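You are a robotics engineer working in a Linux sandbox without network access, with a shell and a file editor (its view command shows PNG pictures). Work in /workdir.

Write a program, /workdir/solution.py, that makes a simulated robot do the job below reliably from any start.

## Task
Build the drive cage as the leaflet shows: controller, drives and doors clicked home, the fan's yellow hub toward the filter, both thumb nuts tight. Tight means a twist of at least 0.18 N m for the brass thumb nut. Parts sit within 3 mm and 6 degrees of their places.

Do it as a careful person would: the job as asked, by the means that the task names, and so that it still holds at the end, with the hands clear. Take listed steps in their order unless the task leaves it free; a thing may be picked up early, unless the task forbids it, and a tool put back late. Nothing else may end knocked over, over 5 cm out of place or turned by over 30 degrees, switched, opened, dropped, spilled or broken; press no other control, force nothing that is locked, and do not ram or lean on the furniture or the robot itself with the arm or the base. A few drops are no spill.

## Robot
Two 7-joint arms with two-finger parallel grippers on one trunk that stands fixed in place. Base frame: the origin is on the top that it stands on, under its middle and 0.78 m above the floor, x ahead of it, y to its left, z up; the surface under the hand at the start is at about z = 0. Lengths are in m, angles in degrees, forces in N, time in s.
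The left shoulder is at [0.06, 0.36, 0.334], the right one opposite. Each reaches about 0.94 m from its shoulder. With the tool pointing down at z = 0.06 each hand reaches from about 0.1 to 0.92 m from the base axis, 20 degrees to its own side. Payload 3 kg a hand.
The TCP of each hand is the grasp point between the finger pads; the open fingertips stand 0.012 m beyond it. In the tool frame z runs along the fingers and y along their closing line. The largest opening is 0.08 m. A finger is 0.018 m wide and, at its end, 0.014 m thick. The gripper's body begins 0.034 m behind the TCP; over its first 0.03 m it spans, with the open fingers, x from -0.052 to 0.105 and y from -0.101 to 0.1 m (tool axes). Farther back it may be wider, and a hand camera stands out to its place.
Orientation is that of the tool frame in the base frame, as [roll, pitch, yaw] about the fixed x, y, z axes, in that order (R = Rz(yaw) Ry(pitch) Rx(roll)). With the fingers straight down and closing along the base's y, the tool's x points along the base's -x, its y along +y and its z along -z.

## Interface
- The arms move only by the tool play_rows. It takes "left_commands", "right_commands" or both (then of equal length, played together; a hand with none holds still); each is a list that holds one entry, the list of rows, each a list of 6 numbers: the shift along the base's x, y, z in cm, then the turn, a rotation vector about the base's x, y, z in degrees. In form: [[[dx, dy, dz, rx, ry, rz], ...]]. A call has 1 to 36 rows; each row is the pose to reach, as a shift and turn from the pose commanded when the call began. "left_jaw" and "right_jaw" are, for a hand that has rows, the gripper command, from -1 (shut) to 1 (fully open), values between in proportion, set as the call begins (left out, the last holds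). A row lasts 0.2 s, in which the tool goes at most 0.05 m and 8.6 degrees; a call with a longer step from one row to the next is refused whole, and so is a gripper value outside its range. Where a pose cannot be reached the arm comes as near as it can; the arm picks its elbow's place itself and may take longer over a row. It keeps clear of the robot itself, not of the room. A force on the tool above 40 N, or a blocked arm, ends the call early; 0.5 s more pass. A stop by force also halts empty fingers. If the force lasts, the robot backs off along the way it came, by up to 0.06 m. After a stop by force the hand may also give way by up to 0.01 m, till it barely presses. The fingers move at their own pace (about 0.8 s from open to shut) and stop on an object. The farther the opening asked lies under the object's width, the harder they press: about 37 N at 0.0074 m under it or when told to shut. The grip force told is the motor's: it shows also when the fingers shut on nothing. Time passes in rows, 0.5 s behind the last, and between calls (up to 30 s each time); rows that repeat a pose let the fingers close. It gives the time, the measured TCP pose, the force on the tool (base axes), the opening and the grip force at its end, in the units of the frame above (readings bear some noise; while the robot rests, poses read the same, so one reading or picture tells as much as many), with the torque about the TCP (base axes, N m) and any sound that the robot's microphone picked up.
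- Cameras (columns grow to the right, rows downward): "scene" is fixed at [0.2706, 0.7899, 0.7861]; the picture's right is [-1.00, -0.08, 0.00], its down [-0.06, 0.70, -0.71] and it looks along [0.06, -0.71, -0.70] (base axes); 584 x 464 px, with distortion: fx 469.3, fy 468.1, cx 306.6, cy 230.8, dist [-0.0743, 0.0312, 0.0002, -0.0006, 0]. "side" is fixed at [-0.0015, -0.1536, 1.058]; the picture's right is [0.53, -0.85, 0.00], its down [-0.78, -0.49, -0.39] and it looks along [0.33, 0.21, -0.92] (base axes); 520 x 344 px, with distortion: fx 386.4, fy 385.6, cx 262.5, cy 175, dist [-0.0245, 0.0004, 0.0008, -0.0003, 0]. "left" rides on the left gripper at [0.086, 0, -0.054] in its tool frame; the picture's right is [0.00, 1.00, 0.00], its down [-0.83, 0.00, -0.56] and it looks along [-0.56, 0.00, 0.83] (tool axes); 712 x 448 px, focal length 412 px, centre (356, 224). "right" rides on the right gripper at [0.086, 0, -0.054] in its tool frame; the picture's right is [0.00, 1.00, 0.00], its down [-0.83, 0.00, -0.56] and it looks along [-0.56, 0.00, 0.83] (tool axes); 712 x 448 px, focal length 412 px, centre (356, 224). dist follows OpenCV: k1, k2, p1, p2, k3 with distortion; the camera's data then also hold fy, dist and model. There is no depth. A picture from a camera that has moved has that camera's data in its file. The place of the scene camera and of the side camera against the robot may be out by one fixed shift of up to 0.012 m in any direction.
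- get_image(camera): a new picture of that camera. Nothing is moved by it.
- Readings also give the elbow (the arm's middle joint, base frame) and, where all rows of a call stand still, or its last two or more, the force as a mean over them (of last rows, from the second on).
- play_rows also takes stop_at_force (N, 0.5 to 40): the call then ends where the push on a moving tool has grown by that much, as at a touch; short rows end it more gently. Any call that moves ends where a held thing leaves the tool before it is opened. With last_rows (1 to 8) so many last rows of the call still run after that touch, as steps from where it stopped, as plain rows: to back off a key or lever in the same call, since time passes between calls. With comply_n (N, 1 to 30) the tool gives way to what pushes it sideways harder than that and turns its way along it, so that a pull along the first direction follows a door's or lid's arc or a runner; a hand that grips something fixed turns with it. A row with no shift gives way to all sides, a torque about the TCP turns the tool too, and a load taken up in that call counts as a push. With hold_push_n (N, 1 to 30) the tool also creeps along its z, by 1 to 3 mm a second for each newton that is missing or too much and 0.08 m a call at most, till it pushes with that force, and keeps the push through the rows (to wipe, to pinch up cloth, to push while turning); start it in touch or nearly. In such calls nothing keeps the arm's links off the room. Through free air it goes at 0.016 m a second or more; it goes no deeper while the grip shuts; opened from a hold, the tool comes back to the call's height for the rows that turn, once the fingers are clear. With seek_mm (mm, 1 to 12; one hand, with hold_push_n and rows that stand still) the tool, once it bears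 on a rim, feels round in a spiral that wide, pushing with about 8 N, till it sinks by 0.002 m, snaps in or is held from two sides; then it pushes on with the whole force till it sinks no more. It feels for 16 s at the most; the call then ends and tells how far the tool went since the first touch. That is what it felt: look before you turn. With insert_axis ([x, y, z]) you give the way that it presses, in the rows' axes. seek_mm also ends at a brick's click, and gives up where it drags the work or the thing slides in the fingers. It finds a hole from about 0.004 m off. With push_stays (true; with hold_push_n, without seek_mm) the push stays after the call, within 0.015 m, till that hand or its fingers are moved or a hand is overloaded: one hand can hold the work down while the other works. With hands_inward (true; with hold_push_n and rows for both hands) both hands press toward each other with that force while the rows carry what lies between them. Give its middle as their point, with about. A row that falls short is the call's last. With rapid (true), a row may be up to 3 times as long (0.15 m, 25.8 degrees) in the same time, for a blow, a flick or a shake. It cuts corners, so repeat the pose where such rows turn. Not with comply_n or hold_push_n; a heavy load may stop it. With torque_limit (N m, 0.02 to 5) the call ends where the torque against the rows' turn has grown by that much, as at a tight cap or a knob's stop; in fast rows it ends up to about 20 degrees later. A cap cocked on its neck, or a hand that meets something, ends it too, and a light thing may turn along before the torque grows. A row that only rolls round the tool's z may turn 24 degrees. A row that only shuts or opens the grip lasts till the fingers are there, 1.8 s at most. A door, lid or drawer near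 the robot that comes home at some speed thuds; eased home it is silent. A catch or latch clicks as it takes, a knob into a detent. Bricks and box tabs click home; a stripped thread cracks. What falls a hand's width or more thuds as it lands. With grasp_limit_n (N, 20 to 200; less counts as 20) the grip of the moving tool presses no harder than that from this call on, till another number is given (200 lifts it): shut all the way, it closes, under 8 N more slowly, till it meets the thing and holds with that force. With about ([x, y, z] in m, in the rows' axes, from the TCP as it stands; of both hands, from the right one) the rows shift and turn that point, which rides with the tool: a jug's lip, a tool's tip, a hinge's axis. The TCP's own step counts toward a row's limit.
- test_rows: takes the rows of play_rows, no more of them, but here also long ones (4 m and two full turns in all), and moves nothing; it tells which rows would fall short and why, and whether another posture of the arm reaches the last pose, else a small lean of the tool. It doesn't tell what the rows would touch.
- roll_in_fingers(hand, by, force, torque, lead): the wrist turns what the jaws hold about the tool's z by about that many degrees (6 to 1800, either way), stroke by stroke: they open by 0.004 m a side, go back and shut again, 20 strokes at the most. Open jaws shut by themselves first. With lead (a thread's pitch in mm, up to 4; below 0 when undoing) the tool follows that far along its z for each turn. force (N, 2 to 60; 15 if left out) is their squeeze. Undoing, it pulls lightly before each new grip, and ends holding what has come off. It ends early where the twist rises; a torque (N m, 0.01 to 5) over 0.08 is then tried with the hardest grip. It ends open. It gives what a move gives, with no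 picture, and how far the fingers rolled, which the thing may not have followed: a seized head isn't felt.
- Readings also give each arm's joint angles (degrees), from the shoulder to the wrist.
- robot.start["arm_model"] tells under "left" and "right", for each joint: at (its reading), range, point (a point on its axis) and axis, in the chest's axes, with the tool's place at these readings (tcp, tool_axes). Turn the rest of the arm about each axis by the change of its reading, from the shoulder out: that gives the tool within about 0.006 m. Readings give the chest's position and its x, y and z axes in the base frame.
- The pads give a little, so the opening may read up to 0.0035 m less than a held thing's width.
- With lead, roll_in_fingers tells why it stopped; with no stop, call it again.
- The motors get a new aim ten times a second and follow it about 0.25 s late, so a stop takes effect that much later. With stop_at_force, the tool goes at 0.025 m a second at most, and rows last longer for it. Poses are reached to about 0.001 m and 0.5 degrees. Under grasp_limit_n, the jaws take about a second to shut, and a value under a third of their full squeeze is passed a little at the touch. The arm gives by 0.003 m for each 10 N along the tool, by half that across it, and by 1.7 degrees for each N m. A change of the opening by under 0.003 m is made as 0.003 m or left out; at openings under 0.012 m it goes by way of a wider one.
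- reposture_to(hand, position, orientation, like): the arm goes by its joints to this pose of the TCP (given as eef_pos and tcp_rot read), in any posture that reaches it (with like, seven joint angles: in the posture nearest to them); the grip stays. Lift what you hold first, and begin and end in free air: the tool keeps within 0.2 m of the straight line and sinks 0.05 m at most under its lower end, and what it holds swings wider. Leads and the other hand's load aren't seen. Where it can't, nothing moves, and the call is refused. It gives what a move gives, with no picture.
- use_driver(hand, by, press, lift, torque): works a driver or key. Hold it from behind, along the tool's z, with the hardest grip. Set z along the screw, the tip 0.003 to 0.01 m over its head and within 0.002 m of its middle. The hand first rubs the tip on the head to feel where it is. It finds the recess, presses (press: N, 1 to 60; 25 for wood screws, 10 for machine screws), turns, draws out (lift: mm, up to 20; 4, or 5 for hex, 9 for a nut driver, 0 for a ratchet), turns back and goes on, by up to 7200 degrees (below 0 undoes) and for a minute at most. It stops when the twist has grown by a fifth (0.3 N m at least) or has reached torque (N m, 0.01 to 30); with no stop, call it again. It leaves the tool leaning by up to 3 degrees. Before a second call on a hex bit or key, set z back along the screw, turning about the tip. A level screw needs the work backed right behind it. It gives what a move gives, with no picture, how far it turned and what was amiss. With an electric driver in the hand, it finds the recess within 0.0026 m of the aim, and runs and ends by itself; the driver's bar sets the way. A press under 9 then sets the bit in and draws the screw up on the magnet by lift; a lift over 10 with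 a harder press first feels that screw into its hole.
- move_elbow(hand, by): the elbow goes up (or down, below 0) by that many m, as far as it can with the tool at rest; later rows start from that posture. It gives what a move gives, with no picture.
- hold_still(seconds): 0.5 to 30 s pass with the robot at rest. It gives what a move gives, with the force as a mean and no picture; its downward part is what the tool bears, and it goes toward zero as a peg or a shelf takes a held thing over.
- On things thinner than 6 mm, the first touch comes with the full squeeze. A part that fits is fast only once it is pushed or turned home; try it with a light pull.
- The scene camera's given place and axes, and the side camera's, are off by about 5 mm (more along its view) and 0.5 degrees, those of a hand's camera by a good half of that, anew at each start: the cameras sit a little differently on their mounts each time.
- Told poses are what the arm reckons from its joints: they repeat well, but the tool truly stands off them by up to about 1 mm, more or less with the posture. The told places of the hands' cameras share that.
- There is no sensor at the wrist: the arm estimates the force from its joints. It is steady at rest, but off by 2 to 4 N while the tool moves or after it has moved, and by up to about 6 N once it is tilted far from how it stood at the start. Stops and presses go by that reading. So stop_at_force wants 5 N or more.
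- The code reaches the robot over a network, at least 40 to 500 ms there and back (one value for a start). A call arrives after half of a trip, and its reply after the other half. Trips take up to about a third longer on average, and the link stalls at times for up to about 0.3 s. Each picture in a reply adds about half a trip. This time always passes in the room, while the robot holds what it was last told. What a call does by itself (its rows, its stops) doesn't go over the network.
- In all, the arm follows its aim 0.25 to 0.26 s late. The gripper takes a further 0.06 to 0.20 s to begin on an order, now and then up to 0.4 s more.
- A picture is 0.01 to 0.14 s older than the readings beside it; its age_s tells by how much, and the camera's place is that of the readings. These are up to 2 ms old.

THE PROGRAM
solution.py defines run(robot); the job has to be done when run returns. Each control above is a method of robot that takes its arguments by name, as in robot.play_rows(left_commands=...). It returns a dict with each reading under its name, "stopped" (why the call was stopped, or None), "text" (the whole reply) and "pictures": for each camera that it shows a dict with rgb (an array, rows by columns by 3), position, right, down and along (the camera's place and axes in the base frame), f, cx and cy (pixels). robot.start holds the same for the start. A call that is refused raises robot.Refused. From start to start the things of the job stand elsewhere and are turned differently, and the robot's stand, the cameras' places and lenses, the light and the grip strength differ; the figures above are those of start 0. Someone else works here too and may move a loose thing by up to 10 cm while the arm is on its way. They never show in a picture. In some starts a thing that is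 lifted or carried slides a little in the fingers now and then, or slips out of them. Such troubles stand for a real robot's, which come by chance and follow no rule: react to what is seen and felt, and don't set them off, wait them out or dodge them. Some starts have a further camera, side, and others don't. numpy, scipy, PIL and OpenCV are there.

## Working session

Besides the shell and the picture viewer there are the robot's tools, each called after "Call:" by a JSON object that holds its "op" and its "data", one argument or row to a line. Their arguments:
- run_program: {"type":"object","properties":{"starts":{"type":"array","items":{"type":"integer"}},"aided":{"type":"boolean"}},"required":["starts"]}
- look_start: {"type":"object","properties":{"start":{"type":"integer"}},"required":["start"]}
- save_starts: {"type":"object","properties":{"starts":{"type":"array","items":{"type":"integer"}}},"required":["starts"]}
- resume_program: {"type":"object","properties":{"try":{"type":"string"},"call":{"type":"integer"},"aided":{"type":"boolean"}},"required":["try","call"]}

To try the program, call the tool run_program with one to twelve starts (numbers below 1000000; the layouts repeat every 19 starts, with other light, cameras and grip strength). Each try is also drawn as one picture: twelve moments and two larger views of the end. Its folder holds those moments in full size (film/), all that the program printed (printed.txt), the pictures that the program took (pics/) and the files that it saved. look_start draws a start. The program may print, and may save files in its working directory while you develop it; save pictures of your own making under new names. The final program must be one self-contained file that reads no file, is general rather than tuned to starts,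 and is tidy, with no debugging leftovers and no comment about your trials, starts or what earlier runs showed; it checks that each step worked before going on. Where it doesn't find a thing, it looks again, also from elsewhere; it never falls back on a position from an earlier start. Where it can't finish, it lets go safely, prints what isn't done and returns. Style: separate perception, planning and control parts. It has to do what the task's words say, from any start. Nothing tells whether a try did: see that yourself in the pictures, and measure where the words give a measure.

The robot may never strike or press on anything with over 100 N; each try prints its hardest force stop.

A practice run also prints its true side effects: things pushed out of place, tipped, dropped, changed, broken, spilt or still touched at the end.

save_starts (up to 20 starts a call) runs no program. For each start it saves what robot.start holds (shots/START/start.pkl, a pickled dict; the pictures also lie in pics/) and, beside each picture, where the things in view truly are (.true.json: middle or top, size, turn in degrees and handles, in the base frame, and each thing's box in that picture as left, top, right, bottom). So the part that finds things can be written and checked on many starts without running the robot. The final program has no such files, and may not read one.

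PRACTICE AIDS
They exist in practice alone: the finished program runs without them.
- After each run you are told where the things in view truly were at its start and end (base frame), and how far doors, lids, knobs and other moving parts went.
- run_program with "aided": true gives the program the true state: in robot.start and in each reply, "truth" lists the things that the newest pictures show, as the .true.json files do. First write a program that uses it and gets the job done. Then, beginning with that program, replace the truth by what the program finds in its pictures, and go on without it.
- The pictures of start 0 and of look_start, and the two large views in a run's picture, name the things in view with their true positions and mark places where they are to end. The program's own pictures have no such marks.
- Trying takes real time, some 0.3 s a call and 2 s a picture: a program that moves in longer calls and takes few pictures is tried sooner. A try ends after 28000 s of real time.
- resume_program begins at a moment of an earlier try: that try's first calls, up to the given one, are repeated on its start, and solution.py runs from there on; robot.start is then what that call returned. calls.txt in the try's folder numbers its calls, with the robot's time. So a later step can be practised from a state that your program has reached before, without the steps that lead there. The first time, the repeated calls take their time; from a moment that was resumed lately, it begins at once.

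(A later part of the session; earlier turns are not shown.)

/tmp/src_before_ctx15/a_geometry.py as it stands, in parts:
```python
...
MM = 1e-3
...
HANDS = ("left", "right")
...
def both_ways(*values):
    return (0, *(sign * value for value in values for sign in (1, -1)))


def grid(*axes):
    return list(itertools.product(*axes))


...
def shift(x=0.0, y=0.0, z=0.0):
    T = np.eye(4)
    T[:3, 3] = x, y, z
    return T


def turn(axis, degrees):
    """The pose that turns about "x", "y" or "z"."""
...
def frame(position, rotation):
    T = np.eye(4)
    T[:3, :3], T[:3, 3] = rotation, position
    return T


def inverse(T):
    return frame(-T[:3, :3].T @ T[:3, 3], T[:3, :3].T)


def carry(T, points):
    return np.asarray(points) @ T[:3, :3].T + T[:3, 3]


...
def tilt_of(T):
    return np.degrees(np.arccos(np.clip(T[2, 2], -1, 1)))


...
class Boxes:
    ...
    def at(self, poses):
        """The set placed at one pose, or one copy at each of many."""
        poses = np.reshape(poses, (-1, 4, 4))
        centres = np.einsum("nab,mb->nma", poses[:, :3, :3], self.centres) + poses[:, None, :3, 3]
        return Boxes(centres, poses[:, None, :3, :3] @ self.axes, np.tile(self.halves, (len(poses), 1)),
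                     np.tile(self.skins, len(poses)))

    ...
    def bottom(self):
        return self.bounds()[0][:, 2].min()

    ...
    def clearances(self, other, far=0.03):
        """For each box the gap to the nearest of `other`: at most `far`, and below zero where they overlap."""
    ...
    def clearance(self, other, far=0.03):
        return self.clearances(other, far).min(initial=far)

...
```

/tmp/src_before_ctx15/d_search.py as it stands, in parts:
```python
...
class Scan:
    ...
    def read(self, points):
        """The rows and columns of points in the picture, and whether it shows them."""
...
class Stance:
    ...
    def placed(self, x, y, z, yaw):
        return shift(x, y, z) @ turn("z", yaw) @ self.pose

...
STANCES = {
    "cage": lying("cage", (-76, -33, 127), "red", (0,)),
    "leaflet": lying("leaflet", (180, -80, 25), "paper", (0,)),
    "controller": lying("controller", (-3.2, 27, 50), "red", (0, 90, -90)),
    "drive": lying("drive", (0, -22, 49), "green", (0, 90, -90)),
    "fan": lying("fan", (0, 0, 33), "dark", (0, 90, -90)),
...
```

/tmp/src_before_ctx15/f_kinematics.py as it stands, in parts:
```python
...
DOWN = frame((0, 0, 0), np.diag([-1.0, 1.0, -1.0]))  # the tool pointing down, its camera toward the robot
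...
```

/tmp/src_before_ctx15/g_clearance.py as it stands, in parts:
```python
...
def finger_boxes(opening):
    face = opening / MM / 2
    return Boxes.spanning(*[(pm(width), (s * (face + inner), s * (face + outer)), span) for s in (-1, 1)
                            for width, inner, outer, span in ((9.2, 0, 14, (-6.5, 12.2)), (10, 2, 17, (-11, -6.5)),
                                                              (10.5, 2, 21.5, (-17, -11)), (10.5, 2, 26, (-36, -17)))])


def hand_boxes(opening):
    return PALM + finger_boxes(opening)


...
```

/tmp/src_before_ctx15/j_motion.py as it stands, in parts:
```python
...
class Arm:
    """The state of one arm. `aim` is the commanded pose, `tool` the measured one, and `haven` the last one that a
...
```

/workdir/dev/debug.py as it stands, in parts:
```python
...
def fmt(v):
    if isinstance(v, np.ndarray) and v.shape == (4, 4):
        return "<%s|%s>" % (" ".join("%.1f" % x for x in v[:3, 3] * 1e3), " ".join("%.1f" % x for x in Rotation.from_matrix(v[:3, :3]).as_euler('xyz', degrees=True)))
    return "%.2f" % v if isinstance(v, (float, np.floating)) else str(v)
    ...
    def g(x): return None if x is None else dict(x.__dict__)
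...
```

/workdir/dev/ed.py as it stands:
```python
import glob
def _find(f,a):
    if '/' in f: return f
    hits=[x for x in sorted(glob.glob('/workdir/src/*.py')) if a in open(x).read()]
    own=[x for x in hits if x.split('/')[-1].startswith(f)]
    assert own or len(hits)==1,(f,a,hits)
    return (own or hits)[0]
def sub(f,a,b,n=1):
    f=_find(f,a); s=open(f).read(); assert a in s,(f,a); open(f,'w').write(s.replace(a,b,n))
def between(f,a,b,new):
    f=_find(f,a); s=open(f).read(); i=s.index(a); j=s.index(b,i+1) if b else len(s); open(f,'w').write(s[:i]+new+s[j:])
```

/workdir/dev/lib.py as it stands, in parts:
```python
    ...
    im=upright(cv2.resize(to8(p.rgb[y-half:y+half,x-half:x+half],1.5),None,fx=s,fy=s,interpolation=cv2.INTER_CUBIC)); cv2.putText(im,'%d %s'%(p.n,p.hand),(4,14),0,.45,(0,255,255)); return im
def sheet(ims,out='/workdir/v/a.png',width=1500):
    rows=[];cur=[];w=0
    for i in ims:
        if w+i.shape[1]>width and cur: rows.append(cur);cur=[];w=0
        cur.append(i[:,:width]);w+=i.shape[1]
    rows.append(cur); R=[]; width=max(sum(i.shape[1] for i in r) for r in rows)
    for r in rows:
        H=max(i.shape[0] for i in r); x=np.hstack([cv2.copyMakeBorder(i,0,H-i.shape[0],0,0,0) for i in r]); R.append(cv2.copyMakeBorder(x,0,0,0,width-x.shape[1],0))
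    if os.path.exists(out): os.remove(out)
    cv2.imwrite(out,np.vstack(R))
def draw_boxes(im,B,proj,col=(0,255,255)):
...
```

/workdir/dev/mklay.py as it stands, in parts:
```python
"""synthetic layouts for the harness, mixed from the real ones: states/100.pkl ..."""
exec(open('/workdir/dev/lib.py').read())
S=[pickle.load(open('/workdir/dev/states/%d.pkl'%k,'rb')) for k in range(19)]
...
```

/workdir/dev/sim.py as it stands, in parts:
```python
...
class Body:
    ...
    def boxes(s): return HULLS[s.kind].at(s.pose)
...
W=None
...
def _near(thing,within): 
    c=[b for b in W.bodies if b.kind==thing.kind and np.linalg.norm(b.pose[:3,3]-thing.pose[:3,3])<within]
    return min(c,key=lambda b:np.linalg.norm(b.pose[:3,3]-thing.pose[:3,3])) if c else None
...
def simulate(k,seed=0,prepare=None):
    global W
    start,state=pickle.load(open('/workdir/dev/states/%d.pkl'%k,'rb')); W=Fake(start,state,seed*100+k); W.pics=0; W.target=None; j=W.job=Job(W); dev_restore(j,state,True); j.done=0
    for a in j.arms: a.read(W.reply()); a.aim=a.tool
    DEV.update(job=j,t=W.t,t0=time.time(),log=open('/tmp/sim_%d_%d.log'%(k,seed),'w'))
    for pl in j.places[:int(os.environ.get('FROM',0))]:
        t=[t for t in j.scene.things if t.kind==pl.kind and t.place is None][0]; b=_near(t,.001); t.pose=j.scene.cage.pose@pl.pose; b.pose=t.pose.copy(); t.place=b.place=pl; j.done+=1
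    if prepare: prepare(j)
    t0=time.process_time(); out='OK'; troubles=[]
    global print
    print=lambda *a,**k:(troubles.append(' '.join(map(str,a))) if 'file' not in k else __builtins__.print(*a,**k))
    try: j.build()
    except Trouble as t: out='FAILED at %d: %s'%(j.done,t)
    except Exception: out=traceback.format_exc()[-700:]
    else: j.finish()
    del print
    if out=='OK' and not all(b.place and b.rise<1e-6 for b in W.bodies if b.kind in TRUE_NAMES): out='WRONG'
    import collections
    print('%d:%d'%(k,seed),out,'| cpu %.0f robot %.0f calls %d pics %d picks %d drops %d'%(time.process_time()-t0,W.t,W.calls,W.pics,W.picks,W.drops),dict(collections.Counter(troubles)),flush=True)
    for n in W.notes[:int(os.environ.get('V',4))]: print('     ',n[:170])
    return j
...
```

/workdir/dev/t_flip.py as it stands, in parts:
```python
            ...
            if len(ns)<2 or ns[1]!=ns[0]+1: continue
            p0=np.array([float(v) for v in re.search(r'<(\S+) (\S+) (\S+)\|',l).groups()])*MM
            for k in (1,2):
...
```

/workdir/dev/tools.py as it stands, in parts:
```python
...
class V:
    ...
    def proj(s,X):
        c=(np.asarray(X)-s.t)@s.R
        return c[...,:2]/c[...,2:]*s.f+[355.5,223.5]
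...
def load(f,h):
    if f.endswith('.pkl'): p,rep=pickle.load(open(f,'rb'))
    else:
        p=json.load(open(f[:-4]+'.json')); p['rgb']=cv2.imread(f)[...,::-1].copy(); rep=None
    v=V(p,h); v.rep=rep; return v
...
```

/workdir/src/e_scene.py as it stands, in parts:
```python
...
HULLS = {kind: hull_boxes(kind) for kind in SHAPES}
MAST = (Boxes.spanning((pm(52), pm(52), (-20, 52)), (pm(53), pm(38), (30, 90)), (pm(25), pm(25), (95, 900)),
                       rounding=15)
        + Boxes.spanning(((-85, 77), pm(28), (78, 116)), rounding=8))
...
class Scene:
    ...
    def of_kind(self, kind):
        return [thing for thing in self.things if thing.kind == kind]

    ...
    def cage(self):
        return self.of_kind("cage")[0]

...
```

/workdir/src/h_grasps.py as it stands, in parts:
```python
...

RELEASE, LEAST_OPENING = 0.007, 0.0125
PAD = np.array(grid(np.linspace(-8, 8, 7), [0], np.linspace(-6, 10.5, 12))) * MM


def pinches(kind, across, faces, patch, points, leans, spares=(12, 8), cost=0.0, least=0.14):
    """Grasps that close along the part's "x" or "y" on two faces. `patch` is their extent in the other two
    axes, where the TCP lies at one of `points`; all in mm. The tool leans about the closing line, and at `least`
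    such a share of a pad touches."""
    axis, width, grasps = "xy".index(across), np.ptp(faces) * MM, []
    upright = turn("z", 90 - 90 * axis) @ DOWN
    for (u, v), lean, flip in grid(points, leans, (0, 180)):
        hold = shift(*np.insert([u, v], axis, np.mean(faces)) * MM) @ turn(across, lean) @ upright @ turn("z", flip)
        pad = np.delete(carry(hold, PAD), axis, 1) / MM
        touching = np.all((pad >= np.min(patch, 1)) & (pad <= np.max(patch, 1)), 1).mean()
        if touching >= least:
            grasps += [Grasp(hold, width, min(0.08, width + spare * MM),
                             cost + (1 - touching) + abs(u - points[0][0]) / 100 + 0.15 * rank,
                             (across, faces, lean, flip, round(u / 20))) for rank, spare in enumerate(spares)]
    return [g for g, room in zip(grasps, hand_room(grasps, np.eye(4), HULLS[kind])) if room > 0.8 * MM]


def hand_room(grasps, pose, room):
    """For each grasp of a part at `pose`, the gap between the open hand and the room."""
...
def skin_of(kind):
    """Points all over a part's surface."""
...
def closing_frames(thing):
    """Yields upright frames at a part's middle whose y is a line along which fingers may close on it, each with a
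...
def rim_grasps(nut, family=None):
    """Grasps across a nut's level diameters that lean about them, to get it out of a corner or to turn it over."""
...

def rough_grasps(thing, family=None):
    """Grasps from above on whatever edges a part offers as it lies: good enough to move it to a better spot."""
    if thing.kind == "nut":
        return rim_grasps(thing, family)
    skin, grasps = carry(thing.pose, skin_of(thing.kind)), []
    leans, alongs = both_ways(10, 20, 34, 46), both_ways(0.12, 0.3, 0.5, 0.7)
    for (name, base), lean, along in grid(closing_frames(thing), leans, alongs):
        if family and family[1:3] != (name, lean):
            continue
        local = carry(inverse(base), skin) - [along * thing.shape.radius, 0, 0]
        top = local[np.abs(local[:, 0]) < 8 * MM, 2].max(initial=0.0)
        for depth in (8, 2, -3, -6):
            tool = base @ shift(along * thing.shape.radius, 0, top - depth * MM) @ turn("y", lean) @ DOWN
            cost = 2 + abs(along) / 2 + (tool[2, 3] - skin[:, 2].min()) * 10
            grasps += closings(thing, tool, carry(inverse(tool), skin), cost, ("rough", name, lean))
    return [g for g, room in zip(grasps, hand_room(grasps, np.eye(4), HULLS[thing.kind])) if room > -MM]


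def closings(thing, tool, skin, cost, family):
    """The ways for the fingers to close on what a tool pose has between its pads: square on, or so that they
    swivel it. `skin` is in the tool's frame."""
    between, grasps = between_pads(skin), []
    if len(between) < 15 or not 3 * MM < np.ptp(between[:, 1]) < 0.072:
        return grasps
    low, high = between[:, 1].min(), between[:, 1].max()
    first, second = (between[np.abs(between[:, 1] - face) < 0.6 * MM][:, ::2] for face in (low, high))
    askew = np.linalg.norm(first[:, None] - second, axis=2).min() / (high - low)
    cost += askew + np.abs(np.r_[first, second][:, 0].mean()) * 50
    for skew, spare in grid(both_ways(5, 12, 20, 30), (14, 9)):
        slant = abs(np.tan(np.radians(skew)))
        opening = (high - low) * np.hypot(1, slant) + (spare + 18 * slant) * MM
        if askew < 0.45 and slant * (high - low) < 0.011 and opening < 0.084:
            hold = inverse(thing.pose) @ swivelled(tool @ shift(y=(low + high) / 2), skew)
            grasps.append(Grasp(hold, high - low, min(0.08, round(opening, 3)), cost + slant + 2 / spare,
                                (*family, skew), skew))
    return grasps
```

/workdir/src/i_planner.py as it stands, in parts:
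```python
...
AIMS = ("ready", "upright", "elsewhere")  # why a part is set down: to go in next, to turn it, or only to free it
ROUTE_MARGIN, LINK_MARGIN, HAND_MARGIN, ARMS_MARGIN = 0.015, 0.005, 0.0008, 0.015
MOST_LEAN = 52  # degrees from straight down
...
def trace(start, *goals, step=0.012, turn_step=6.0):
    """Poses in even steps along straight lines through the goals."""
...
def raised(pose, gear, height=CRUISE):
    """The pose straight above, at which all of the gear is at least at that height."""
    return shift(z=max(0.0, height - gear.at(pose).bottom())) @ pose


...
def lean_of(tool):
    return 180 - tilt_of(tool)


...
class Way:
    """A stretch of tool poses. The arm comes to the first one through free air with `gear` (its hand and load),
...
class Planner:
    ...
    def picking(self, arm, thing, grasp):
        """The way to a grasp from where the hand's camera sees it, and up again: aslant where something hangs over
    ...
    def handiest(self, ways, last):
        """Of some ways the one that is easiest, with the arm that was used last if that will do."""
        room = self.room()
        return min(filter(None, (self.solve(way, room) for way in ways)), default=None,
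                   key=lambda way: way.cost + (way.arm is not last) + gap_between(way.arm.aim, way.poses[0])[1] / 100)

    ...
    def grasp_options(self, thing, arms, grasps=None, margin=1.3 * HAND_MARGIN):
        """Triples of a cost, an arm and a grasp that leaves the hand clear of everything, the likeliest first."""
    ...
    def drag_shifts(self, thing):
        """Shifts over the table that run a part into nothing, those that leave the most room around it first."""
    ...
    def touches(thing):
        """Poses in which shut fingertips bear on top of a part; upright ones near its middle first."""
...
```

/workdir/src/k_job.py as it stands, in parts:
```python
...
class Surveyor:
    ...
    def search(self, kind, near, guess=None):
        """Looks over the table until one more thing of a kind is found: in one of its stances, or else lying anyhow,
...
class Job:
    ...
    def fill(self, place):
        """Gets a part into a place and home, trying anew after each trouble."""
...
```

```bash
cd /workdir; cat dev/par.sh dev/sim_more.py; head -30 dev/lib.py | cut -c1-200; sed -n 24,75p src/e_scene.py
```

```text
#!/bin/bash
# par.sh case...: the harness on two cores
export OMP_NUM_THREADS=1
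printf '%s\n' "$@" | xargs -P 2 -n 1 timeout ${TO:-500} python3 /workdir/dev/sim.py
def _fallen(self,kind,pictures,guess,known=None):
    c=[b for b in W.bodies if b.kind==kind and b.place is None and np.linalg.norm(b.pose[:3,3]-guess[:3,3])<.08 and any(W.visible(b,p) for p in pictures)
       and not any(t is not known and t.kind==kind and np.linalg.norm(t.pose[:3,3]-b.pose[:3,3])<.01 for t in self.scene.things)]
    return Thing(kind,c[0].pose.copy(),.9) if c else None
Vision.find_fallen=_fallen; Vision.strays=lambda s,p,without=():p; Vision.faces_right_way=lambda s,t,p,surely=True:True
def stray_spot(*a): return None
_rows=Fake.play_rows
def _play(s,hold_push_n=None,insert_axis=None,**k):
    if hold_push_n:
        h=[h for h in HANDS if h+'_commands' in k][0]; a=s.arms[h]; b=min([b for b in s.bodies if b.kind in TRUE_NAMES],key=lambda b:np.linalg.norm(carry(b.pose,skin_of(b.kind))-a.tool[:3,3],axis=1).min())
        b.pose=shift(*np.array(k[h+'_commands'][0][-1][:2])/100)@b.pose; s.note('drag',b.kind)
    elif k.get('stop_at_force') and any(a.gap<.001 and not a.load and a.tool[2,3]<.07 and h+'_commands' in k and len(k[h+'_commands'][0]) in (11,12) and abs(k[h+'_commands'][0][-1][2]+2)<.01 for h,a in s.arms.items()):
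        h=[h for h in HANDS if h+'_commands' in k][0]; k[h+'_commands']=[k[h+'_commands'][0][:6]]; _rows(s,**k)
        return s.reply("the force on the tool changed by as much as was asked; the commanded pose now lies on the row's line")
    return _rows(s,**k)
Fake.play_rows=_play
import glob, pickle, json, sys, os, time, tempfile
for _f in sorted(glob.glob('/workdir/src/*.py')): exec(compile(open(_f).read(), _f, 'exec'), globals())
_cwd=os.getcwd(); os.chdir(tempfile.mkdtemp()); exec(compile(open('/workdir/dev/debug.py').read(),'debug','exec'),globals()); os.chdir(_cwd)
DEV['log']=sys.stdout
def log_before(): pass
class Still:
    class Refused(Exception): pass
    def __init__(s,start): s.start=start
def folder(run): return sorted(glob.glob('/workdir/runs/%s*'%run))[0]
_R={}
def records(run):
    if run not in _R: _R[run]=dev_records(folder(run))
    return _R[run]
def job_at(run,t=None,n=None):
    """the Job as it was at robot time t, or when picture n was taken"""
    R=records(run); j=Job(Still(pickle.load(open(folder(run)+'/start.pkl','rb')))); DEV['job']=j
    s=[r for r in R if r[0]=='picture' and r[1]==n][0][-1] if n else min([r[1] for r in R if r[0]=='state'][::-1],key=lambda s:abs(s['t']-t))
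    dev_restore(j,s,True); return j
def picture(run,n,greys=None):
    R=records(run); _,_,d,hand,tool,gap,robot,truth,s=[r for r in R if r[0]=='picture' and r[1]==n][0]
    o=s['arms'][1-HANDS.index(hand)]; d=dict(d,rgb=cv2.imdecode(d['png'],1))
    p=Picture(d,hand,tool,gap,[(fingers_shape(gap),tool),(fingers_shape(o['gap']),o['tool']),(PALM_SHAPE,o['tool'])],robot); p.truth=truth; p.n=n
    if greys is None: greys=[r for r in R if r[0]=='picture'][-1][-1]['greys']
    if greys: p.balance(greys[hand])
    return p
def upright(im): return cv2.rotate(im,cv2.ROTATE_180)
def to8(rgb,gamma=1.4): return np.ascontiguousarray((255*np.clip(rgb/255,0,1)**(1/gamma)).astype(np.uint8)[...,::-1])
def plain(p,s=.7):
    im=cv2.resize(upright(to8(p.rgb)),None,fx=s,fy=s,interpolation=cv2.INTER_AREA); cv2.putText(im,'%d %s'%(p.n,p.hand),(4,14),0,.45,(0,255,255)); return im
def show(outlines,poses,s=2,crop=True,pad=20):
        + Boxes.spanning(((-85, 77), pm(28), (78, 116)), rounding=8))
LEAST_MERIT = 0.16  # a match that is borne out by less than this is no find


class Thing:
    """Something on the table. `place` is set once it sits in the cage."""

    def __init__(self, kind, pose, merit=1.0):
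        self.kind, self.shape, self.pose, self.merit, self.place = kind, SHAPES[kind], pose, merit, None
        self.facing_known = self.tight = self.hard_to_see = self.inspected = False
        self.tries, self.doubts = [], 0  # the grasps that failed on it, and the troubles since it was picked
        self.set_down, self.dead_ends = [], 0  # the poses in which it was laid down, and the times no route led to it

    def boxes(self):
        return HULLS[self.kind].at(self.pose)


def refine(kind, pose, sights, radii=(6, 3, 2)):
    """Fits the pose of something that rests on the table."""
    if kind not in PARTS:
        wider = () if kind == "cage" else (3 * radii[0], 2 * radii[0])
        return fit_pose(SHAPES[kind], pose, sights, (15, 15, 0.3, 0.1, 0.1, 5), radii=wider + radii)
    lean = 2.5 if kind in ("door", "nut") else 1
    return fit_pose(SHAPES[kind], pose, sights, (6, 6, 3, lean, lean, 6), radii=radii)


def stances_near(kind, pose):
    """The poses close to a given one in which a part is exactly in a stance, on the table or on a rest."""
    for stance in STANCES[kind]:
        level = pose @ inverse(stance.pose)
        base = min(stance.bases, key=lambda height: abs(pose[2, 3] - stance.pose[2, 3] - height))
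        if tilt_of(level) < (30 if kind == "door" else 15) and abs(pose[2, 3] - stance.pose[2, 3] - base) < 12 * MM:
            mark = carry(level, stance.mark) - carry(turn("z", heading(level)), stance.mark)
            yield stance.placed(*mark[:2], base, heading(level))


def stays(kind, pose):
    """Whether a part that is let go in a pose keeps it."""
    return any(gap_between(pose, exact)[1] < 3 for exact in stances_near(kind, pose))


def settle(kind, pose, sights, radii):
    """The best fit of a loose part near a pose. One that has it exactly in a stance is preferred."""
    def exact(near):
        starts = [*stances_near(kind, near), *(stances_near(kind, near @ turn("y", 180)) if kind == "nut" else ())]
        return max((fit_pose(SHAPES[kind], start, sights, (5, 5, 0.1, 0.2, 0.2, 5), radii) for start in starts),
                   key=lambda fit: fit.support - 0.04 * (gap_between(near, fit.pose)[1] > 90), default=None)

    best, allowance = exact(pose), 0.1 if kind in ("door", "nut") else 0.2
    if best and best.support > 0.8:
        return best
    free = refine(kind, pose, sights, radii)
```

```bash
cd /workdir; cat > dev/t_flat.py <<'EOF'
"""t_flat.py CASE...: a plate lies flat somewhere between its rest and the cage"""
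import sys; cases=[int(a) for a in sys.argv[1:]]; sys.argv=['x']
exec(open('/workdir/dev/sim.py').read())
import collections
def case(n):
    rng=np.random.default_rng(n); index=[0,0,4,1,5,6][n%6]; os.environ['FROM']=str(index); info={}
    def prep(j):
        place=j.places[index]; loose=[t for t in j.scene.of_kind(place.kind) if t.place is None]; t=loose[-1]; b=_near(t,.001)
        room=sum((o.boxes() for o in W.bodies if o is not b),MAST+j.arms[0].body.base+j.arms[1].body.base); si=rng.integers(1,3)
        for k in range(2000):
            xy=t.pose[:2,3]+rng.uniform(-.1,1.1)*((j.scene.cage.pose@place.pose)[:2,3]-t.pose[:2,3])+rng.normal(size=2)*.055
            p=STANCES[t.kind][si].placed(*xy,0,rng.uniform(0,360))
            if HULLS[t.kind].at(p).clearance(room)>0.001: break
        t.pose=p; b.pose=p.copy(); t.facing_known=True; info.update(kind=t.kind,pose=p,si=si)
        plain=Planner.next_pick
        j.planner.next_pick=lambda things,*a: plain(j.planner,[x for x in things if tilt_of(x.pose)>45] or things,*a)
        t0=time.process_time(); out='OK'
        try: j.fill(place)
        except Trouble as e: out='FAILED'
        except Exception: out='CRASH '+traceback.format_exc()[-500:]
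        sys.stdout.write('%d L%d %s %d %s %s drags %d picks %d cpu %.0f %s\n'%(n,layout,t.kind,index,fmt(p),out,sum('drag' in x for x in W.notes),W.picks,time.process_time()-t0,[x[:60] for x in W.notes if 'drag' not in x][:2])); sys.stdout.flush()
        raise SystemExit
    layout=int(rng.integers(19))
    global print
    print=lambda *a,**k:(None if 'file' not in k else __builtins__.print(*a,**k))
    try: simulate(layout,seed=1000+n,prepare=prep)
    except SystemExit: pass
for n in cases: case(n)
EOF
export OMP_NUM_THREADS=1; (seq 0 47 | xargs -P 2 -n 2 timeout 700 python3 dev/t_flat.py > /tmp/flat_base.txt 2>&1 &) ; sleep 570; sort -n /tmp/flat_base.txt | cut -c1-200
```

```text
0 L16 controller 0 <416.6 219.2 4.1|30.2 -90.0 0.0> OK drags 2 picks 1 cpu 17 []
1 L8 controller 0 <469.3 183.1 4.1|14.3 -90.0 0.0> FAILED drags 13 picks 0 cpu 91 []
2 L15 drive 4 <171.6 200.8 3.6|136.7 90.0 0.0> OK drags 0 picks 1 cpu 2 []
3 L15 drive 1 <338.5 282.0 3.6|-69.7 90.0 0.0> OK drags 2 picks 1 cpu 45 []
4 L13 fan 5 <234.8 151.9 7.5|-11.2 -90.0 0.0> OK drags 0 picks 2 cpu 8 []
5 L12 filter 6 <475.4 425.1 2.6|-113.7 -90.0 0.0> OK drags 0 picks 1 cpu 1 []
6 L8 controller 0 <269.0 279.1 4.1|-117.2 -90.0 0.0> OK drags 2 picks 1 cpu 16 []
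7 L17 controller 0 <255.4 472.7 4.1|-157.1 -90.0 0.0> OK drags 0 picks 1 cpu 1 []
8 L13 drive 4 <209.3 117.6 3.6|15.8 90.0 0.0> OK drags 0 picks 2 cpu 4 []
9 L8 drive 1 <318.1 315.6 3.6|-102.2 -90.0 0.0> OK drags 1 picks 1 cpu 18 []
10 L14 fan 5 <239.1 -293.6 7.5|121.2 -90.0 0.0> OK drags 0 picks 2 cpu 7 []
11 L2 filter 6 <222.1 485.8 2.6|-33.4 90.0 0.0> OK drags 0 picks 2 cpu 3 []
12 L11 controller 0 <207.5 254.0 4.0|-94.1 90.0 0.0> OK drags 3 picks 2 cpu 28 []
13 L17 controller 0 <433.8 275.7 4.1|92.8 -90.0 0.0> OK drags 0 picks 2 cpu 2 []
14 L2 drive 4 <192.9 65.8 3.6|166.6 -90.0 0.0> OK drags 0 picks 2 cpu 4 []
15 L17 drive 1 <430.5 256.2 3.6|101.6 -90.0 0.0> OK drags 0 picks 2 cpu 4 []
16 L10 fan 5 <221.7 -16.4 7.5|-13.7 -90.0 0.0> OK drags 0 picks 2 cpu 6 []
17 L14 filter 6 <142.6 134.1 2.6|6.2 -90.0 0.0> FAILED drags 13 picks 0 cpu 91 []
18 L16 controller 0 <202.0 94.6 4.0|-18.7 90.0 0.0> OK drags 0 picks 2 cpu 4 []
19 L11 controller 0 <213.5 254.3 4.0|-132.6 90.0 0.0> OK drags 1 picks 2 cpu 11 []
20 L16 drive 4 <236.1 130.6 3.6|107.1 90.0 0.0> OK drags 1 picks 1 cpu 7 []
21 L5 drive 1 <227.3 360.2 3.6|95.0 -90.0 0.0> FAILED drags 13 picks 0 cpu 204 []
22 L14 fan 5 <400.3 -123.6 7.6|-132.8 90.0 0.0> OK drags 0 picks 2 cpu 4 []
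23 L0 filter 6 <495.0 396.7 2.6|-78.2 -90.0 0.0> OK drags 0 picks 1 cpu 1 []
24 L7 controller 0 <448.3 134.8 4.0|98.5 90.0 0.0> OK drags 0 picks 2 cpu 3 []
25 L9 controller 0 <243.1 283.5 4.0|-74.1 90.0 0.0> FAILED drags 0 picks 0 cpu 53 []
26 L16 drive 4 <371.2 260.8 3.6|-23.4 90.0 0.0> OK drags 0 picks 1 cpu 1 []
27 L0 drive 1 <224.7 276.5 3.6|-10.8 -90.0 0.0> OK drags 0 picks 2 cpu 4 []
28 L12 fan 5 <171.6 -47.7 7.5|-168.5 -90.0 0.0> OK drags 0 picks 2 cpu 5 []
29 L17 filter 6 <434.1 275.7 2.6|86.1 90.0 0.0> OK drags 0 picks 1 cpu 1 []
30 L2 controller 0 <369.2 298.7 4.0|62.3 90.0 0.0> OK drags 0 picks 1 cpu 1 []
31 L10 controller 0 <301.0 388.0 4.1|-95.3 -90.0 0.0> OK drags 0 picks 1 cpu 1 []
32 L16 drive 4 <421.0 291.3 3.6|-16.8 90.0 0.0> OK drags 0 picks 1 cpu 1 []
33 L16 drive 1 <231.4 169.0 3.6|-40.7 90.0 0.0> OK drags 0 picks 2 cpu 4 []
34 L1 fan 5 <287.2 -269.4 7.6|16.2 90.0 0.0> OK drags 0 picks 1 cpu 1 []
35 L1 filter 6 <428.9 390.3 2.6|1.3 90.0 0.0> OK drags 0 picks 1 cpu 1 []
36 L7 controller 0 <198.9 163.1 4.0|9.0 90.0 0.0> OK drags 0 picks 2 cpu 3 []
37 L3 controller 0 <257.8 170.1 4.1|-76.0 -90.0 0.0> FAILED drags 13 picks 0 cpu 84 []
38 L4 drive 4 <220.4 206.6 3.6|-48.9 90.0 0.0> OK drags 0 picks 2 cpu 2 []
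39 L18 drive 1 <231.5 97.3 3.6|-171.5 -90.0 0.0> OK drags 0 picks 2 cpu 4 []
40 L10 fan 5 <271.8 -432.8 7.5|-80.6 -90.0 0.0> OK drags 0 picks 1 cpu 1 []
41 L12 filter 6 <382.9 234.8 2.6|101.6 -90.0 0.0> FAILED drags 13 picks 0 cpu 73 []
42 L1 controller 0 <245.0 354.2 4.1|15.0 -90.0 0.0> FAILED drags 0 picks 0 cpu 47 []
43 L9 controller 0 <119.7 186.5 4.1|175.1 -90.0 0.0> FAILED drags 0 picks 0 cpu 55 []
44 L12 drive 4 <364.1 287.2 3.6|-154.2 90.0 0.0> OK drags 0 picks 2 cpu 6 []
45 L17 drive 1 <186.6 147.4 3.6|75.0 -90.0 0.0> OK drags 0 picks 1 cpu 1 []
46 L9 fan 5 <317.5 -377.7 7.5|48.0 -90.0 0.0> OK drags 0 picks 2 cpu 11 []
47 L1 filter 6 <297.3 708.1 2.6|153.8 -90.0 0.0> FAILED drags 0 picks 0 cpu 40 []
```

```bash
cd /workdir; cat > /tmp/showflat.py <<'EOF'
import sys,re; cases=sys.argv[2:]; L={l.split()[0]:l for l in open(sys.argv[1])}
exec(open('/workdir/dev/lib.py').read())
ims=[]
for n in cases:
    w=L[n].split(); lay=int(w[1][1:]); kind=w[2]; v=[float(x) for x in re.split('[ |]',re.search('<(.*?)>',L[n]).group(1))]
    pose=frame(np.array(v[:3])/1e3,Rotation.from_euler('xyz',v[3:],degrees=True).as_matrix())
    start,state=pickle.load(open('/workdir/dev/states/%s.pkl'%lay,'rb')); arms=[Arm(h,start) for h in HANDS]
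    im=np.full((400,480,3),90,np.uint8); proj=lambda X:(np.c_[(.8-X[:,1])*480,(.72-X[:,0])*480],np.ones(len(X),bool))
    draw_boxes(im,MAST+arms[0].body.base+arms[1].body.base,proj,(255,255,255))
    for t in state['things']: draw_boxes(im,HULLS[t[0]].at(t[1]),proj,(255,120,0) if t[0]=='door' else (0,255,255))
    draw_boxes(im,HULLS[kind].at(pose),proj,(0,0,255))
    c=proj(carry(pose,np.array([[0,0,.05]])))[0][0]; cv2.circle(im,tuple(c.astype(int).tolist()),3,(0,0,255),-1)
    for line in open('/tmp/sim_%d_%d.log'%(lay,1000+int(n))):
        if 'found' in line:
            x,y=[float(a)/1e3 for a in re.search('<(\S+) (\S+)',line).groups()]; cv2.circle(im,tuple(proj(np.array([[x,y,0]]))[0][0].astype(int).tolist()),2,(0,255,0),-1)
    cv2.putText(im,n+' '+kind+' L%d'%lay,(4,14),0,.5,(0,255,255)); ims.append(im)
while len(ims)%3: ims.append(ims[0]*0)
cv2.imwrite('/workdir/v/a.png',np.vstack([np.hstack(ims[i:i+3]) for i in range(0,len(ims),3)]))
EOF
OMP_NUM_THREADS=1 python3 /tmp/showflat.py /tmp/flat_base.txt 1 17 21 37 41 25 42 43 47 2>&1 | tail -3
```

```text
/tmp/showflat.py:15: SyntaxWarning: invalid escape sequence '\S'
  x,y=[float(a)/1e3 for a in re.search('<(\S+) (\S+)',line).groups()]; cv2.circle(im,tuple(proj(np.array([[x,y,0]]))[0][0].astype(int).tolist()),2,(0,255,0),-1)
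```

View /workdir/v/a.png

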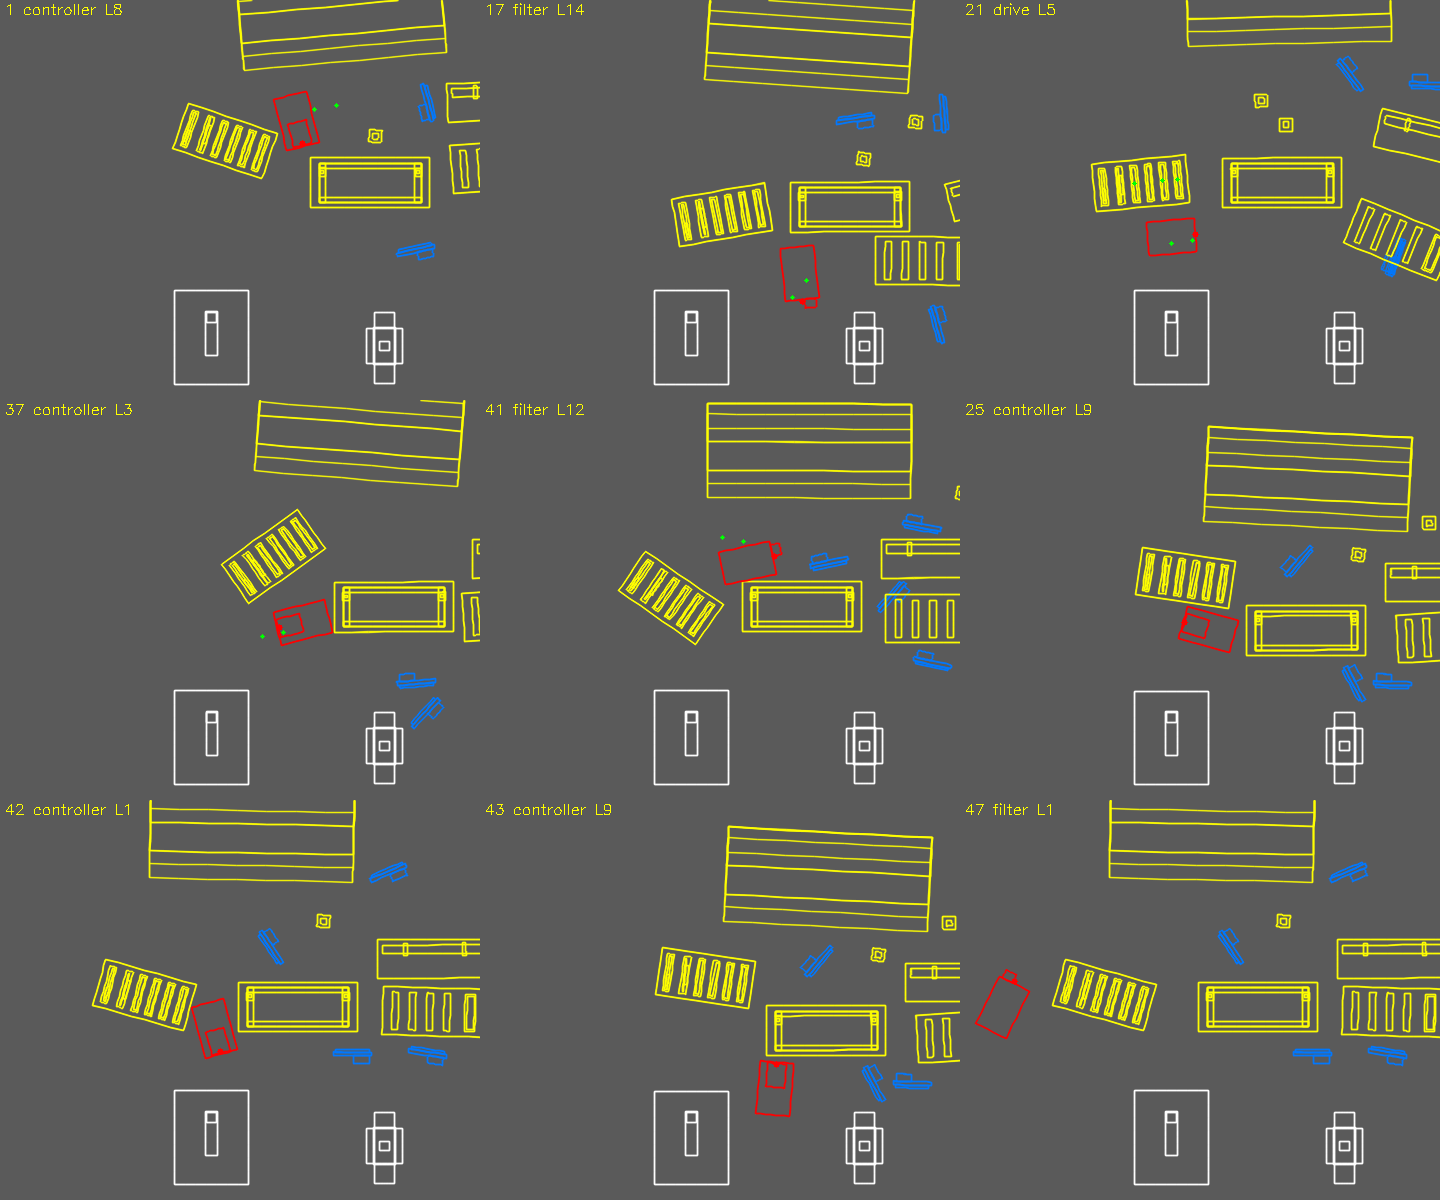

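```bash
cd /workdir; python3 - <<'EOF'
exec(open('/workdir/dev/ed.py').read())
sub('h_','''        top = local[np.abs(local[:, 0]) < 8 * MM, 2].max(initial=0.0)
        for depth in (8, 2, -3, -6):
            tool = base @ shift(along * thing.shape.radius, 0, top - depth * MM) @ turn("y", lean) @ DOWN
            cost = 2 + abs(along) / 2 + (tool[2, 3] - skin[:, 2].min()) * 10
''','''        top = local[np.abs(local[:, 0]) < 8 * MM, 2].max(initial=0.0)
        level = base @ shift(along * thing.shape.radius, 0, top) @ turn("y", lean) @ DOWN
        lowest = SKIM - finger_boxes(0.0).at(level).bottom()
        for height in np.unique(np.r_[np.maximum(np.array([-8, -2, 3, 6]) * MM, lowest), lowest + 1.6 * MM]):
            if height < -8 * MM:
                continue
            tool = shift(*base[:3, 2] * height) @ level
            cost = 2 + abs(along) / 2 + (tool[2, 3] - skin[:, 2].min()) * 10
''')
sub('h_','''RELEASE, LEAST_OPENING = 0.007, 0.0125
''','''RELEASE, LEAST_OPENING = 0.007, 0.0125
SKIM = 0.0014  # fingertips come no nearer to the table
''')
EOF
cat > /tmp/d_flat.py <<'EOF'
import sys,re; A=sys.argv[1:]; sys.argv=['x']
exec(open('/workdir/dev/sim.py').read())
L={l.split()[0]:l for l in open(A[0])}
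print_=lambda *a: sys.stdout.write(' '.join(map(fmt,a))+'\n')
for n in A[1:]:
    w=L[n].split(); lay=int(w[1][1:]); kind=w[2]; index=int(w[3]); v=[float(x) for x in re.split('[ |]',re.search('<(.*?)>',L[n]).group(1))]; os.environ['FROM']=str(index)
    def prep(j):
        P=j.planner; place=j.places[index]; t=[t for t in j.scene.of_kind(kind) if t.place is None][-1]
        t.pose=frame(np.array(v[:3])/1e3,Rotation.from_euler('xyz',v[3:],degrees=True).as_matrix()); t0=time.time(); R=rough_grasps(t); t1=time.time()-t0
        for name,G in (('fine',None),('rough',R)):
            O=P.grasp_options(t,j.arms,G); ok=[(c,a,g) for c,a,g in O[:60] if P.picking(a,t,g)]
            print_(n,kind,name,len(R),t1,'options',len(O),'pickable',len(ok),[(a.hand,g.family[1:],round(g.width/MM),round(g.hold[0,3]/MM,1)) for c,a,g in ok[:2]])
        raise SystemExit
    try: simulate(lay,prepare=prep)
    except SystemExit: pass
EOF
OMP_NUM_THREADS=1 python3 /tmp/d_flat.py /tmp/flat_base.txt 1 17 21 37 41 25 42 43 2>&1 | cut -c1-250
```

```text
1 controller fine 3682 0.66 options 0 pickable 0 []
1 controller rough 3682 0.66 options 18 pickable 2 [('left', ((180, 'level'), 20, -12), 39, np.float64(13.5)), ('right', ((180, 'level'), 20, -12), 39, np.float64(13.5))]
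17 filter fine 800 0.51 options 0 pickable 0 []
17 filter rough 800 0.51 options 96 pickable 14 [('right', ((180, 'level'), 0, 5), 70, np.float64(12.6)), ('left', ((180, 'level'), 20, -5), 70, np.float64(13.4))]
21 drive fine 946 0.54 options 0 pickable 0 []
21 drive rough 946 0.54 options 0 pickable 0 []
37 controller fine 3682 0.67 options 0 pickable 0 []
37 controller rough 3682 0.67 options 132 pickable 0 []
41 filter fine 785 0.51 options 0 pickable 0 []
41 filter rough 785 0.51 options 20 pickable 16 [('left', ((0, 'level'), -10, 0), 70, np.float64(12.4)), ('left', ((180, 'level'), 10, 0), 70, np.float64(12.4))]
25 controller fine 990 0.54 options 0 pickable 0 []
25 controller rough 990 0.54 options 0 pickable 0 []
42 controller fine 3682 0.70 options 0 pickable 0 []
42 controller rough 3682 0.70 options 6 pickable 0 []
43 controller fine 3682 0.70 options 0 pickable 0 []
43 controller rough 3682 0.70 options 2 pickable 0 []
```

```bash
cd /workdir; python3 - <<'EOF'
exec(open('/workdir/dev/ed.py').read())
between('h_','def rough_grasps(','def closings(','''def rough_grasps(thing, family=None):
    """Grasps from above on whatever edges a part offers as it lies: good enough to move it to a better spot."""
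    if thing.kind == "nut":
        return rim_grasps(thing, family)
    skin, grasps = carry(thing.pose, skin_of(thing.kind)), []
    leans, alongs = both_ways(10, 20, 34, 46), np.array(both_ways(0.12, 0.3, 0.5, 0.7))
    for (name, base), lean, along in grid(closing_frames(thing), leans, alongs):
        if family and family[1:3] != (name, lean):
            continue
        local = carry(inverse(base), skin) - [along * thing.shape.radius, 0, 0]
        top = local[np.abs(local[:, 0]) < 8 * MM, 2].max(initial=0.0)
        on_top = base @ shift(along * thing.shape.radius, 0, top) @ turn("y", lean) @ DOWN
        lowest = SKIM - finger_boxes(0.0).at(on_top).bottom()
        for height in np.unique(np.maximum(np.array([-8, -2, 3, 6]) * MM, lowest + np.array([0, 0, 0, 1.5]) * MM)):
            tool = shift(*base[:3, 2] * height) @ on_top
            cost = 2 + abs(along) / 2 + (tool[2, 3] - skin[:, 2].min()) * 10
            grasps += closings(thing, tool, carry(inverse(tool), skin), cost, ("rough", name, lean))
    return clear_of(thing.kind, grasps)


''')
sub('h_','''    return [g for g, room in zip(grasps, hand_room(grasps, np.eye(4), HULLS[kind])) if room > 0.8 * MM]
''','''    return clear_of(kind, grasps)


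def clear_of(kind, grasps):
    """Those grasps whose open hand doesn't touch the part itself."""
    return [g for g, room in zip(grasps, hand_room(grasps, np.eye(4), HULLS[kind])) if room > HAND_MARGIN]
''')
sub('h_','''SKIM = 0.0014  # fingertips come no nearer to the table
''','''HAND_MARGIN, SKIM = 0.0008, 0.0014  # a hand keeps so far from things, and a rough grasp from the table
''')
sub('i_','ROUTE_MARGIN, LINK_MARGIN, HAND_MARGIN, ARMS_MARGIN = 0.015, 0.005, 0.0008, 0.015','ROUTE_MARGIN, LINK_MARGIN, ARMS_MARGIN = 0.015, 0.005, 0.015')
sub('h_','np.array(both_ways(0.12, 0.3, 0.5, 0.7))','both_ways(0.12, 0.3, 0.5, 0.7)')
EOF
OMP_NUM_THREADS=1 python3 /tmp/d_flat.py /tmp/flat_base.txt 1 17 21 37 41 25 42 43 2>&1 | cut -c1-250; sed -n '/def boxes(self, without/,/^$/p;/def solid_room/,/^$/p' src/e_scene.py
```

```text
1 controller fine 1726 0.55 options 0 pickable 0 []
1 controller rough 1726 0.55 options 18 pickable 12 [('left', ((270, 'level'), 0, -12), 50, np.float64(11.0)), ('left', ((180, 'level'), 20, -12), 39, np.float64(13.4))]
17 filter fine 809 0.48 options 0 pickable 0 []
17 filter rough 809 0.48 options 84 pickable 15 [('right', ((180, 'level'), 0, 5), 70, np.float64(11.0)), ('left', ((180, 'level'), 20, -5), 70, np.float64(13.4))]
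21 drive fine 936 0.47 options 0 pickable 0 []
21 drive rough 936 0.47 options 0 pickable 0 []
37 controller fine 1726 0.53 options 0 pickable 0 []
37 controller rough 1726 0.53 options 132 pickable 17 [('left', ((180, 'level'), 10, 0), 39, np.float64(12.4)), ('left', ((180, 'level'), 10, 5), 39, np.float64(12.4))]
41 filter fine 782 0.44 options 0 pickable 0 []
41 filter rough 782 0.44 options 20 pickable 16 [('left', ((0, 'level'), -10, 0), 70, np.float64(12.4)), ('left', ((180, 'level'), 10, 0), 70, np.float64(12.4))]
25 controller fine 908 0.44 options 0 pickable 0 []
25 controller rough 908 0.44 options 0 pickable 0 []
42 controller fine 1726 0.52 options 0 pickable 0 []
42 controller rough 1726 0.52 options 6 pickable 0 []
43 controller fine 1726 0.53 options 0 pickable 0 []
43 controller rough 1726 0.53 options 2 pickable 0 []
    def solid_room(self, without=()):
        """The room that no other part can be in."""
        solid = [thing for thing in self.things if thing not in without and not thing.kind.endswith("rest")]
        return sum((thing.boxes() for thing in solid), MAST.grown(-10))

    def boxes(self, without=()):
        """All that an arm must keep clear of. What lies beyond the table's edges is unknown, and so is the
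        table itself before it has been surveyed."""
        (_, far), (right, left) = np.array(self.extent) / MM
        right = min(right - 150, -560) if self.surveyed else -560
        room = Boxes.spanning((pm(2000), pm(2000), (-200, -0.6 if self.surveyed else 170)),
                              (pm(2000), (right - 500, right), pm(2000)), (pm(2000), (left + 150, 2000), (0, 200)),
                              ((far + 60, 2000), pm(2000), (0, 500)), ((-2000, -300), pm(2000), pm(2000)))
        if not self.of_kind("leaflet"):
            room = room + Boxes.spanning(((520, 1000), pm(2000), (0, 270)))
        return sum((thing.boxes() for thing in self.things if thing not in without), room + MAST)
```

```bash
cd /workdir; export OMP_NUM_THREADS=1; sed -i 's/if HULLS\[t.kind\].at(p).clearance(room)>0.001: break/if HULLS[t.kind].at(p).clearance(room)>0.001 and xy[1]<j.scene.cage.pose[1,3]+.42: break/' dev/t_flat.py; (seq 0 107 | xargs -P 2 -n 2 timeout 700 python3 dev/t_flat.py > /tmp/flat_b.txt 2>&1 &) ; sleep 575; wc -l /tmp/flat_b.txt; sort -n /tmp/flat_b.txt | grep -v "OK drags [01] picks [123] cpu [0-9]* \[\]" | cut -c1-200
```

```text
84 /tmp/flat_b.txt
3 L15 drive 1 <338.5 282.0 3.6|-69.7 90.0 0.0> OK drags 2 picks 1 cpu 30 []
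12 L11 controller 0 <207.5 254.0 4.0|-94.1 90.0 0.0> OK drags 3 picks 2 cpu 22 []
21 L5 drive 1 <227.3 360.2 3.6|95.0 -90.0 0.0> FAILED drags 13 picks 0 cpu 141 []
25 L9 controller 0 <243.1 283.5 4.0|-74.1 90.0 0.0> FAILED drags 0 picks 0 cpu 40 []
42 L1 controller 0 <245.0 354.2 4.1|15.0 -90.0 0.0> FAILED drags 0 picks 0 cpu 50 []
43 L9 controller 0 <119.7 186.5 4.1|175.1 -90.0 0.0> FAILED drags 0 picks 0 cpu 44 []
57 L1 drive 1 <259.1 359.9 3.6|-18.5 -90.0 0.0> FAILED drags 0 picks 0 cpu 147 []
69 L1 drive 1 <231.1 364.3 3.6|162.3 -90.0 0.0> FAILED drags 0 picks 0 cpu 189 []
```

```bash
cd /workdir; export OMP_NUM_THREADS=1; cat > /tmp/d_drag.py <<'EOF'
import sys,re; A=sys.argv[1:]; sys.argv=['x']
exec(open('/workdir/dev/sim.py').read())
L={l.split()[0]:l for l in open(A[0])}
print_=lambda *a: (sys.stdout.write(' '.join(map(fmt,a))+'\n'),sys.stdout.flush())
for n in A[1:]:
    w=L[n].split(); lay=int(w[1][1:]); kind=w[2]; index=int(w[3]); v=[float(x) for x in re.split('[ |]',re.search('<(.*?)>',L[n]).group(1))]; os.environ['FROM']=str(index)
    def prep(j):
        P=j.planner; place=j.places[index]; t=[t for t in j.scene.of_kind(kind) if t.place is None][-1]
        t.pose=frame(np.array(v[:3])/1e3,Rotation.from_euler('xyz',v[3:],degrees=True).as_matrix())
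        hand,room=hand_boxes(0.0),P.room([t]); T=P.touches(t)
        gaps=lambda poses: hand.at(poses).clearances(room, far=0.005).reshape(len(poses), len(hand)).min(1)
        C=T[gaps(T)>3*MM]; S=P.drag_shifts(t)
        ok=[]; idx=np.unique(np.linspace(0,len(C)-1,min(len(C),150)).astype(int))
        for i in idx:
            w=P.handiest([Way(a,[raised(C[i],hand),C[i]],hand,[(hand.at(trace(raised(C[i],hand),C[i])),room)]) for a in j.arms],None)
            if w: ok.append((i,w.arm.hand,round(w.cost,1),round(lean_of(C[i]))))
        print_(n,kind,'touches',len(T),'clear',len(C),'shifts',[int(np.degrees(np.arctan2(s[1,3],s[0,3]))) for s in S],'reachable',len(ok),'of',len(idx),[(int(a),b,float(c),d) for a,b,c,d in ok[:6]])
        raise SystemExit
    try: simulate(lay,prepare=prep)
    except SystemExit: pass
EOF
sleep 100; wc -l /tmp/flat_b.txt; sort -n /tmp/flat_b.txt | awk '$1>=80' | grep -v "OK drags [01] picks [123] cpu [0-9]* \[\]" | cut -c1-200; python3 /tmp/d_drag.py /tmp/flat_b.txt 21 25 42 43 57 69 2>&1 | cut -c1-330
```

```text
100 /tmp/flat_b.txt
90 L12 controller 0 <361.6 319.6 4.0|-51.9 90.0 0.0> OK drags 2 picks 3 cpu 26 []
91 L13 controller 0 <300.2 337.0 4.0|65.3 90.0 0.0> OK drags 2 picks 2 cpu 19 []
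21 drive touches 5760 clear 93 shifts [100, -100, 119, -120, 80, -80, 140, -59, -140, 59, 160, -160, 180, -40] reachable 36 of 93 [(5, 'right', 2.5, 0), (6, 'right', 2.3, 0), (11, 'right', 2.2, 0), (12, 'right', 2.2, 0), (16, 'right', 2.4, 0), (22, 'right', 2.0, 0)]
25 controller touches 6768 clear 34 shifts [119, 100, 140, 180, 160, 80, 59, -160] reachable 2 of 34 [(0, 'right', 1.0, 0), (2, 'right', 1.5, 0)]
42 controller touches 5040 clear 5 shifts [-160, 160, 180] reachable 0 of 5 []
43 controller touches 5184 clear 10 shifts [-140, -160, -120, 180, -100, 160, 140, -80] reachable 1 of 10 [(1, 'right', 4.1, 0)]
57 drive touches 6048 clear 3 shifts [160, 180, 0] reachable 1 of 3 [(0, 'right', 2.3, 0)]
69 drive touches 6192 clear 17 shifts [0, 140] reachable 0 of 17 []
```

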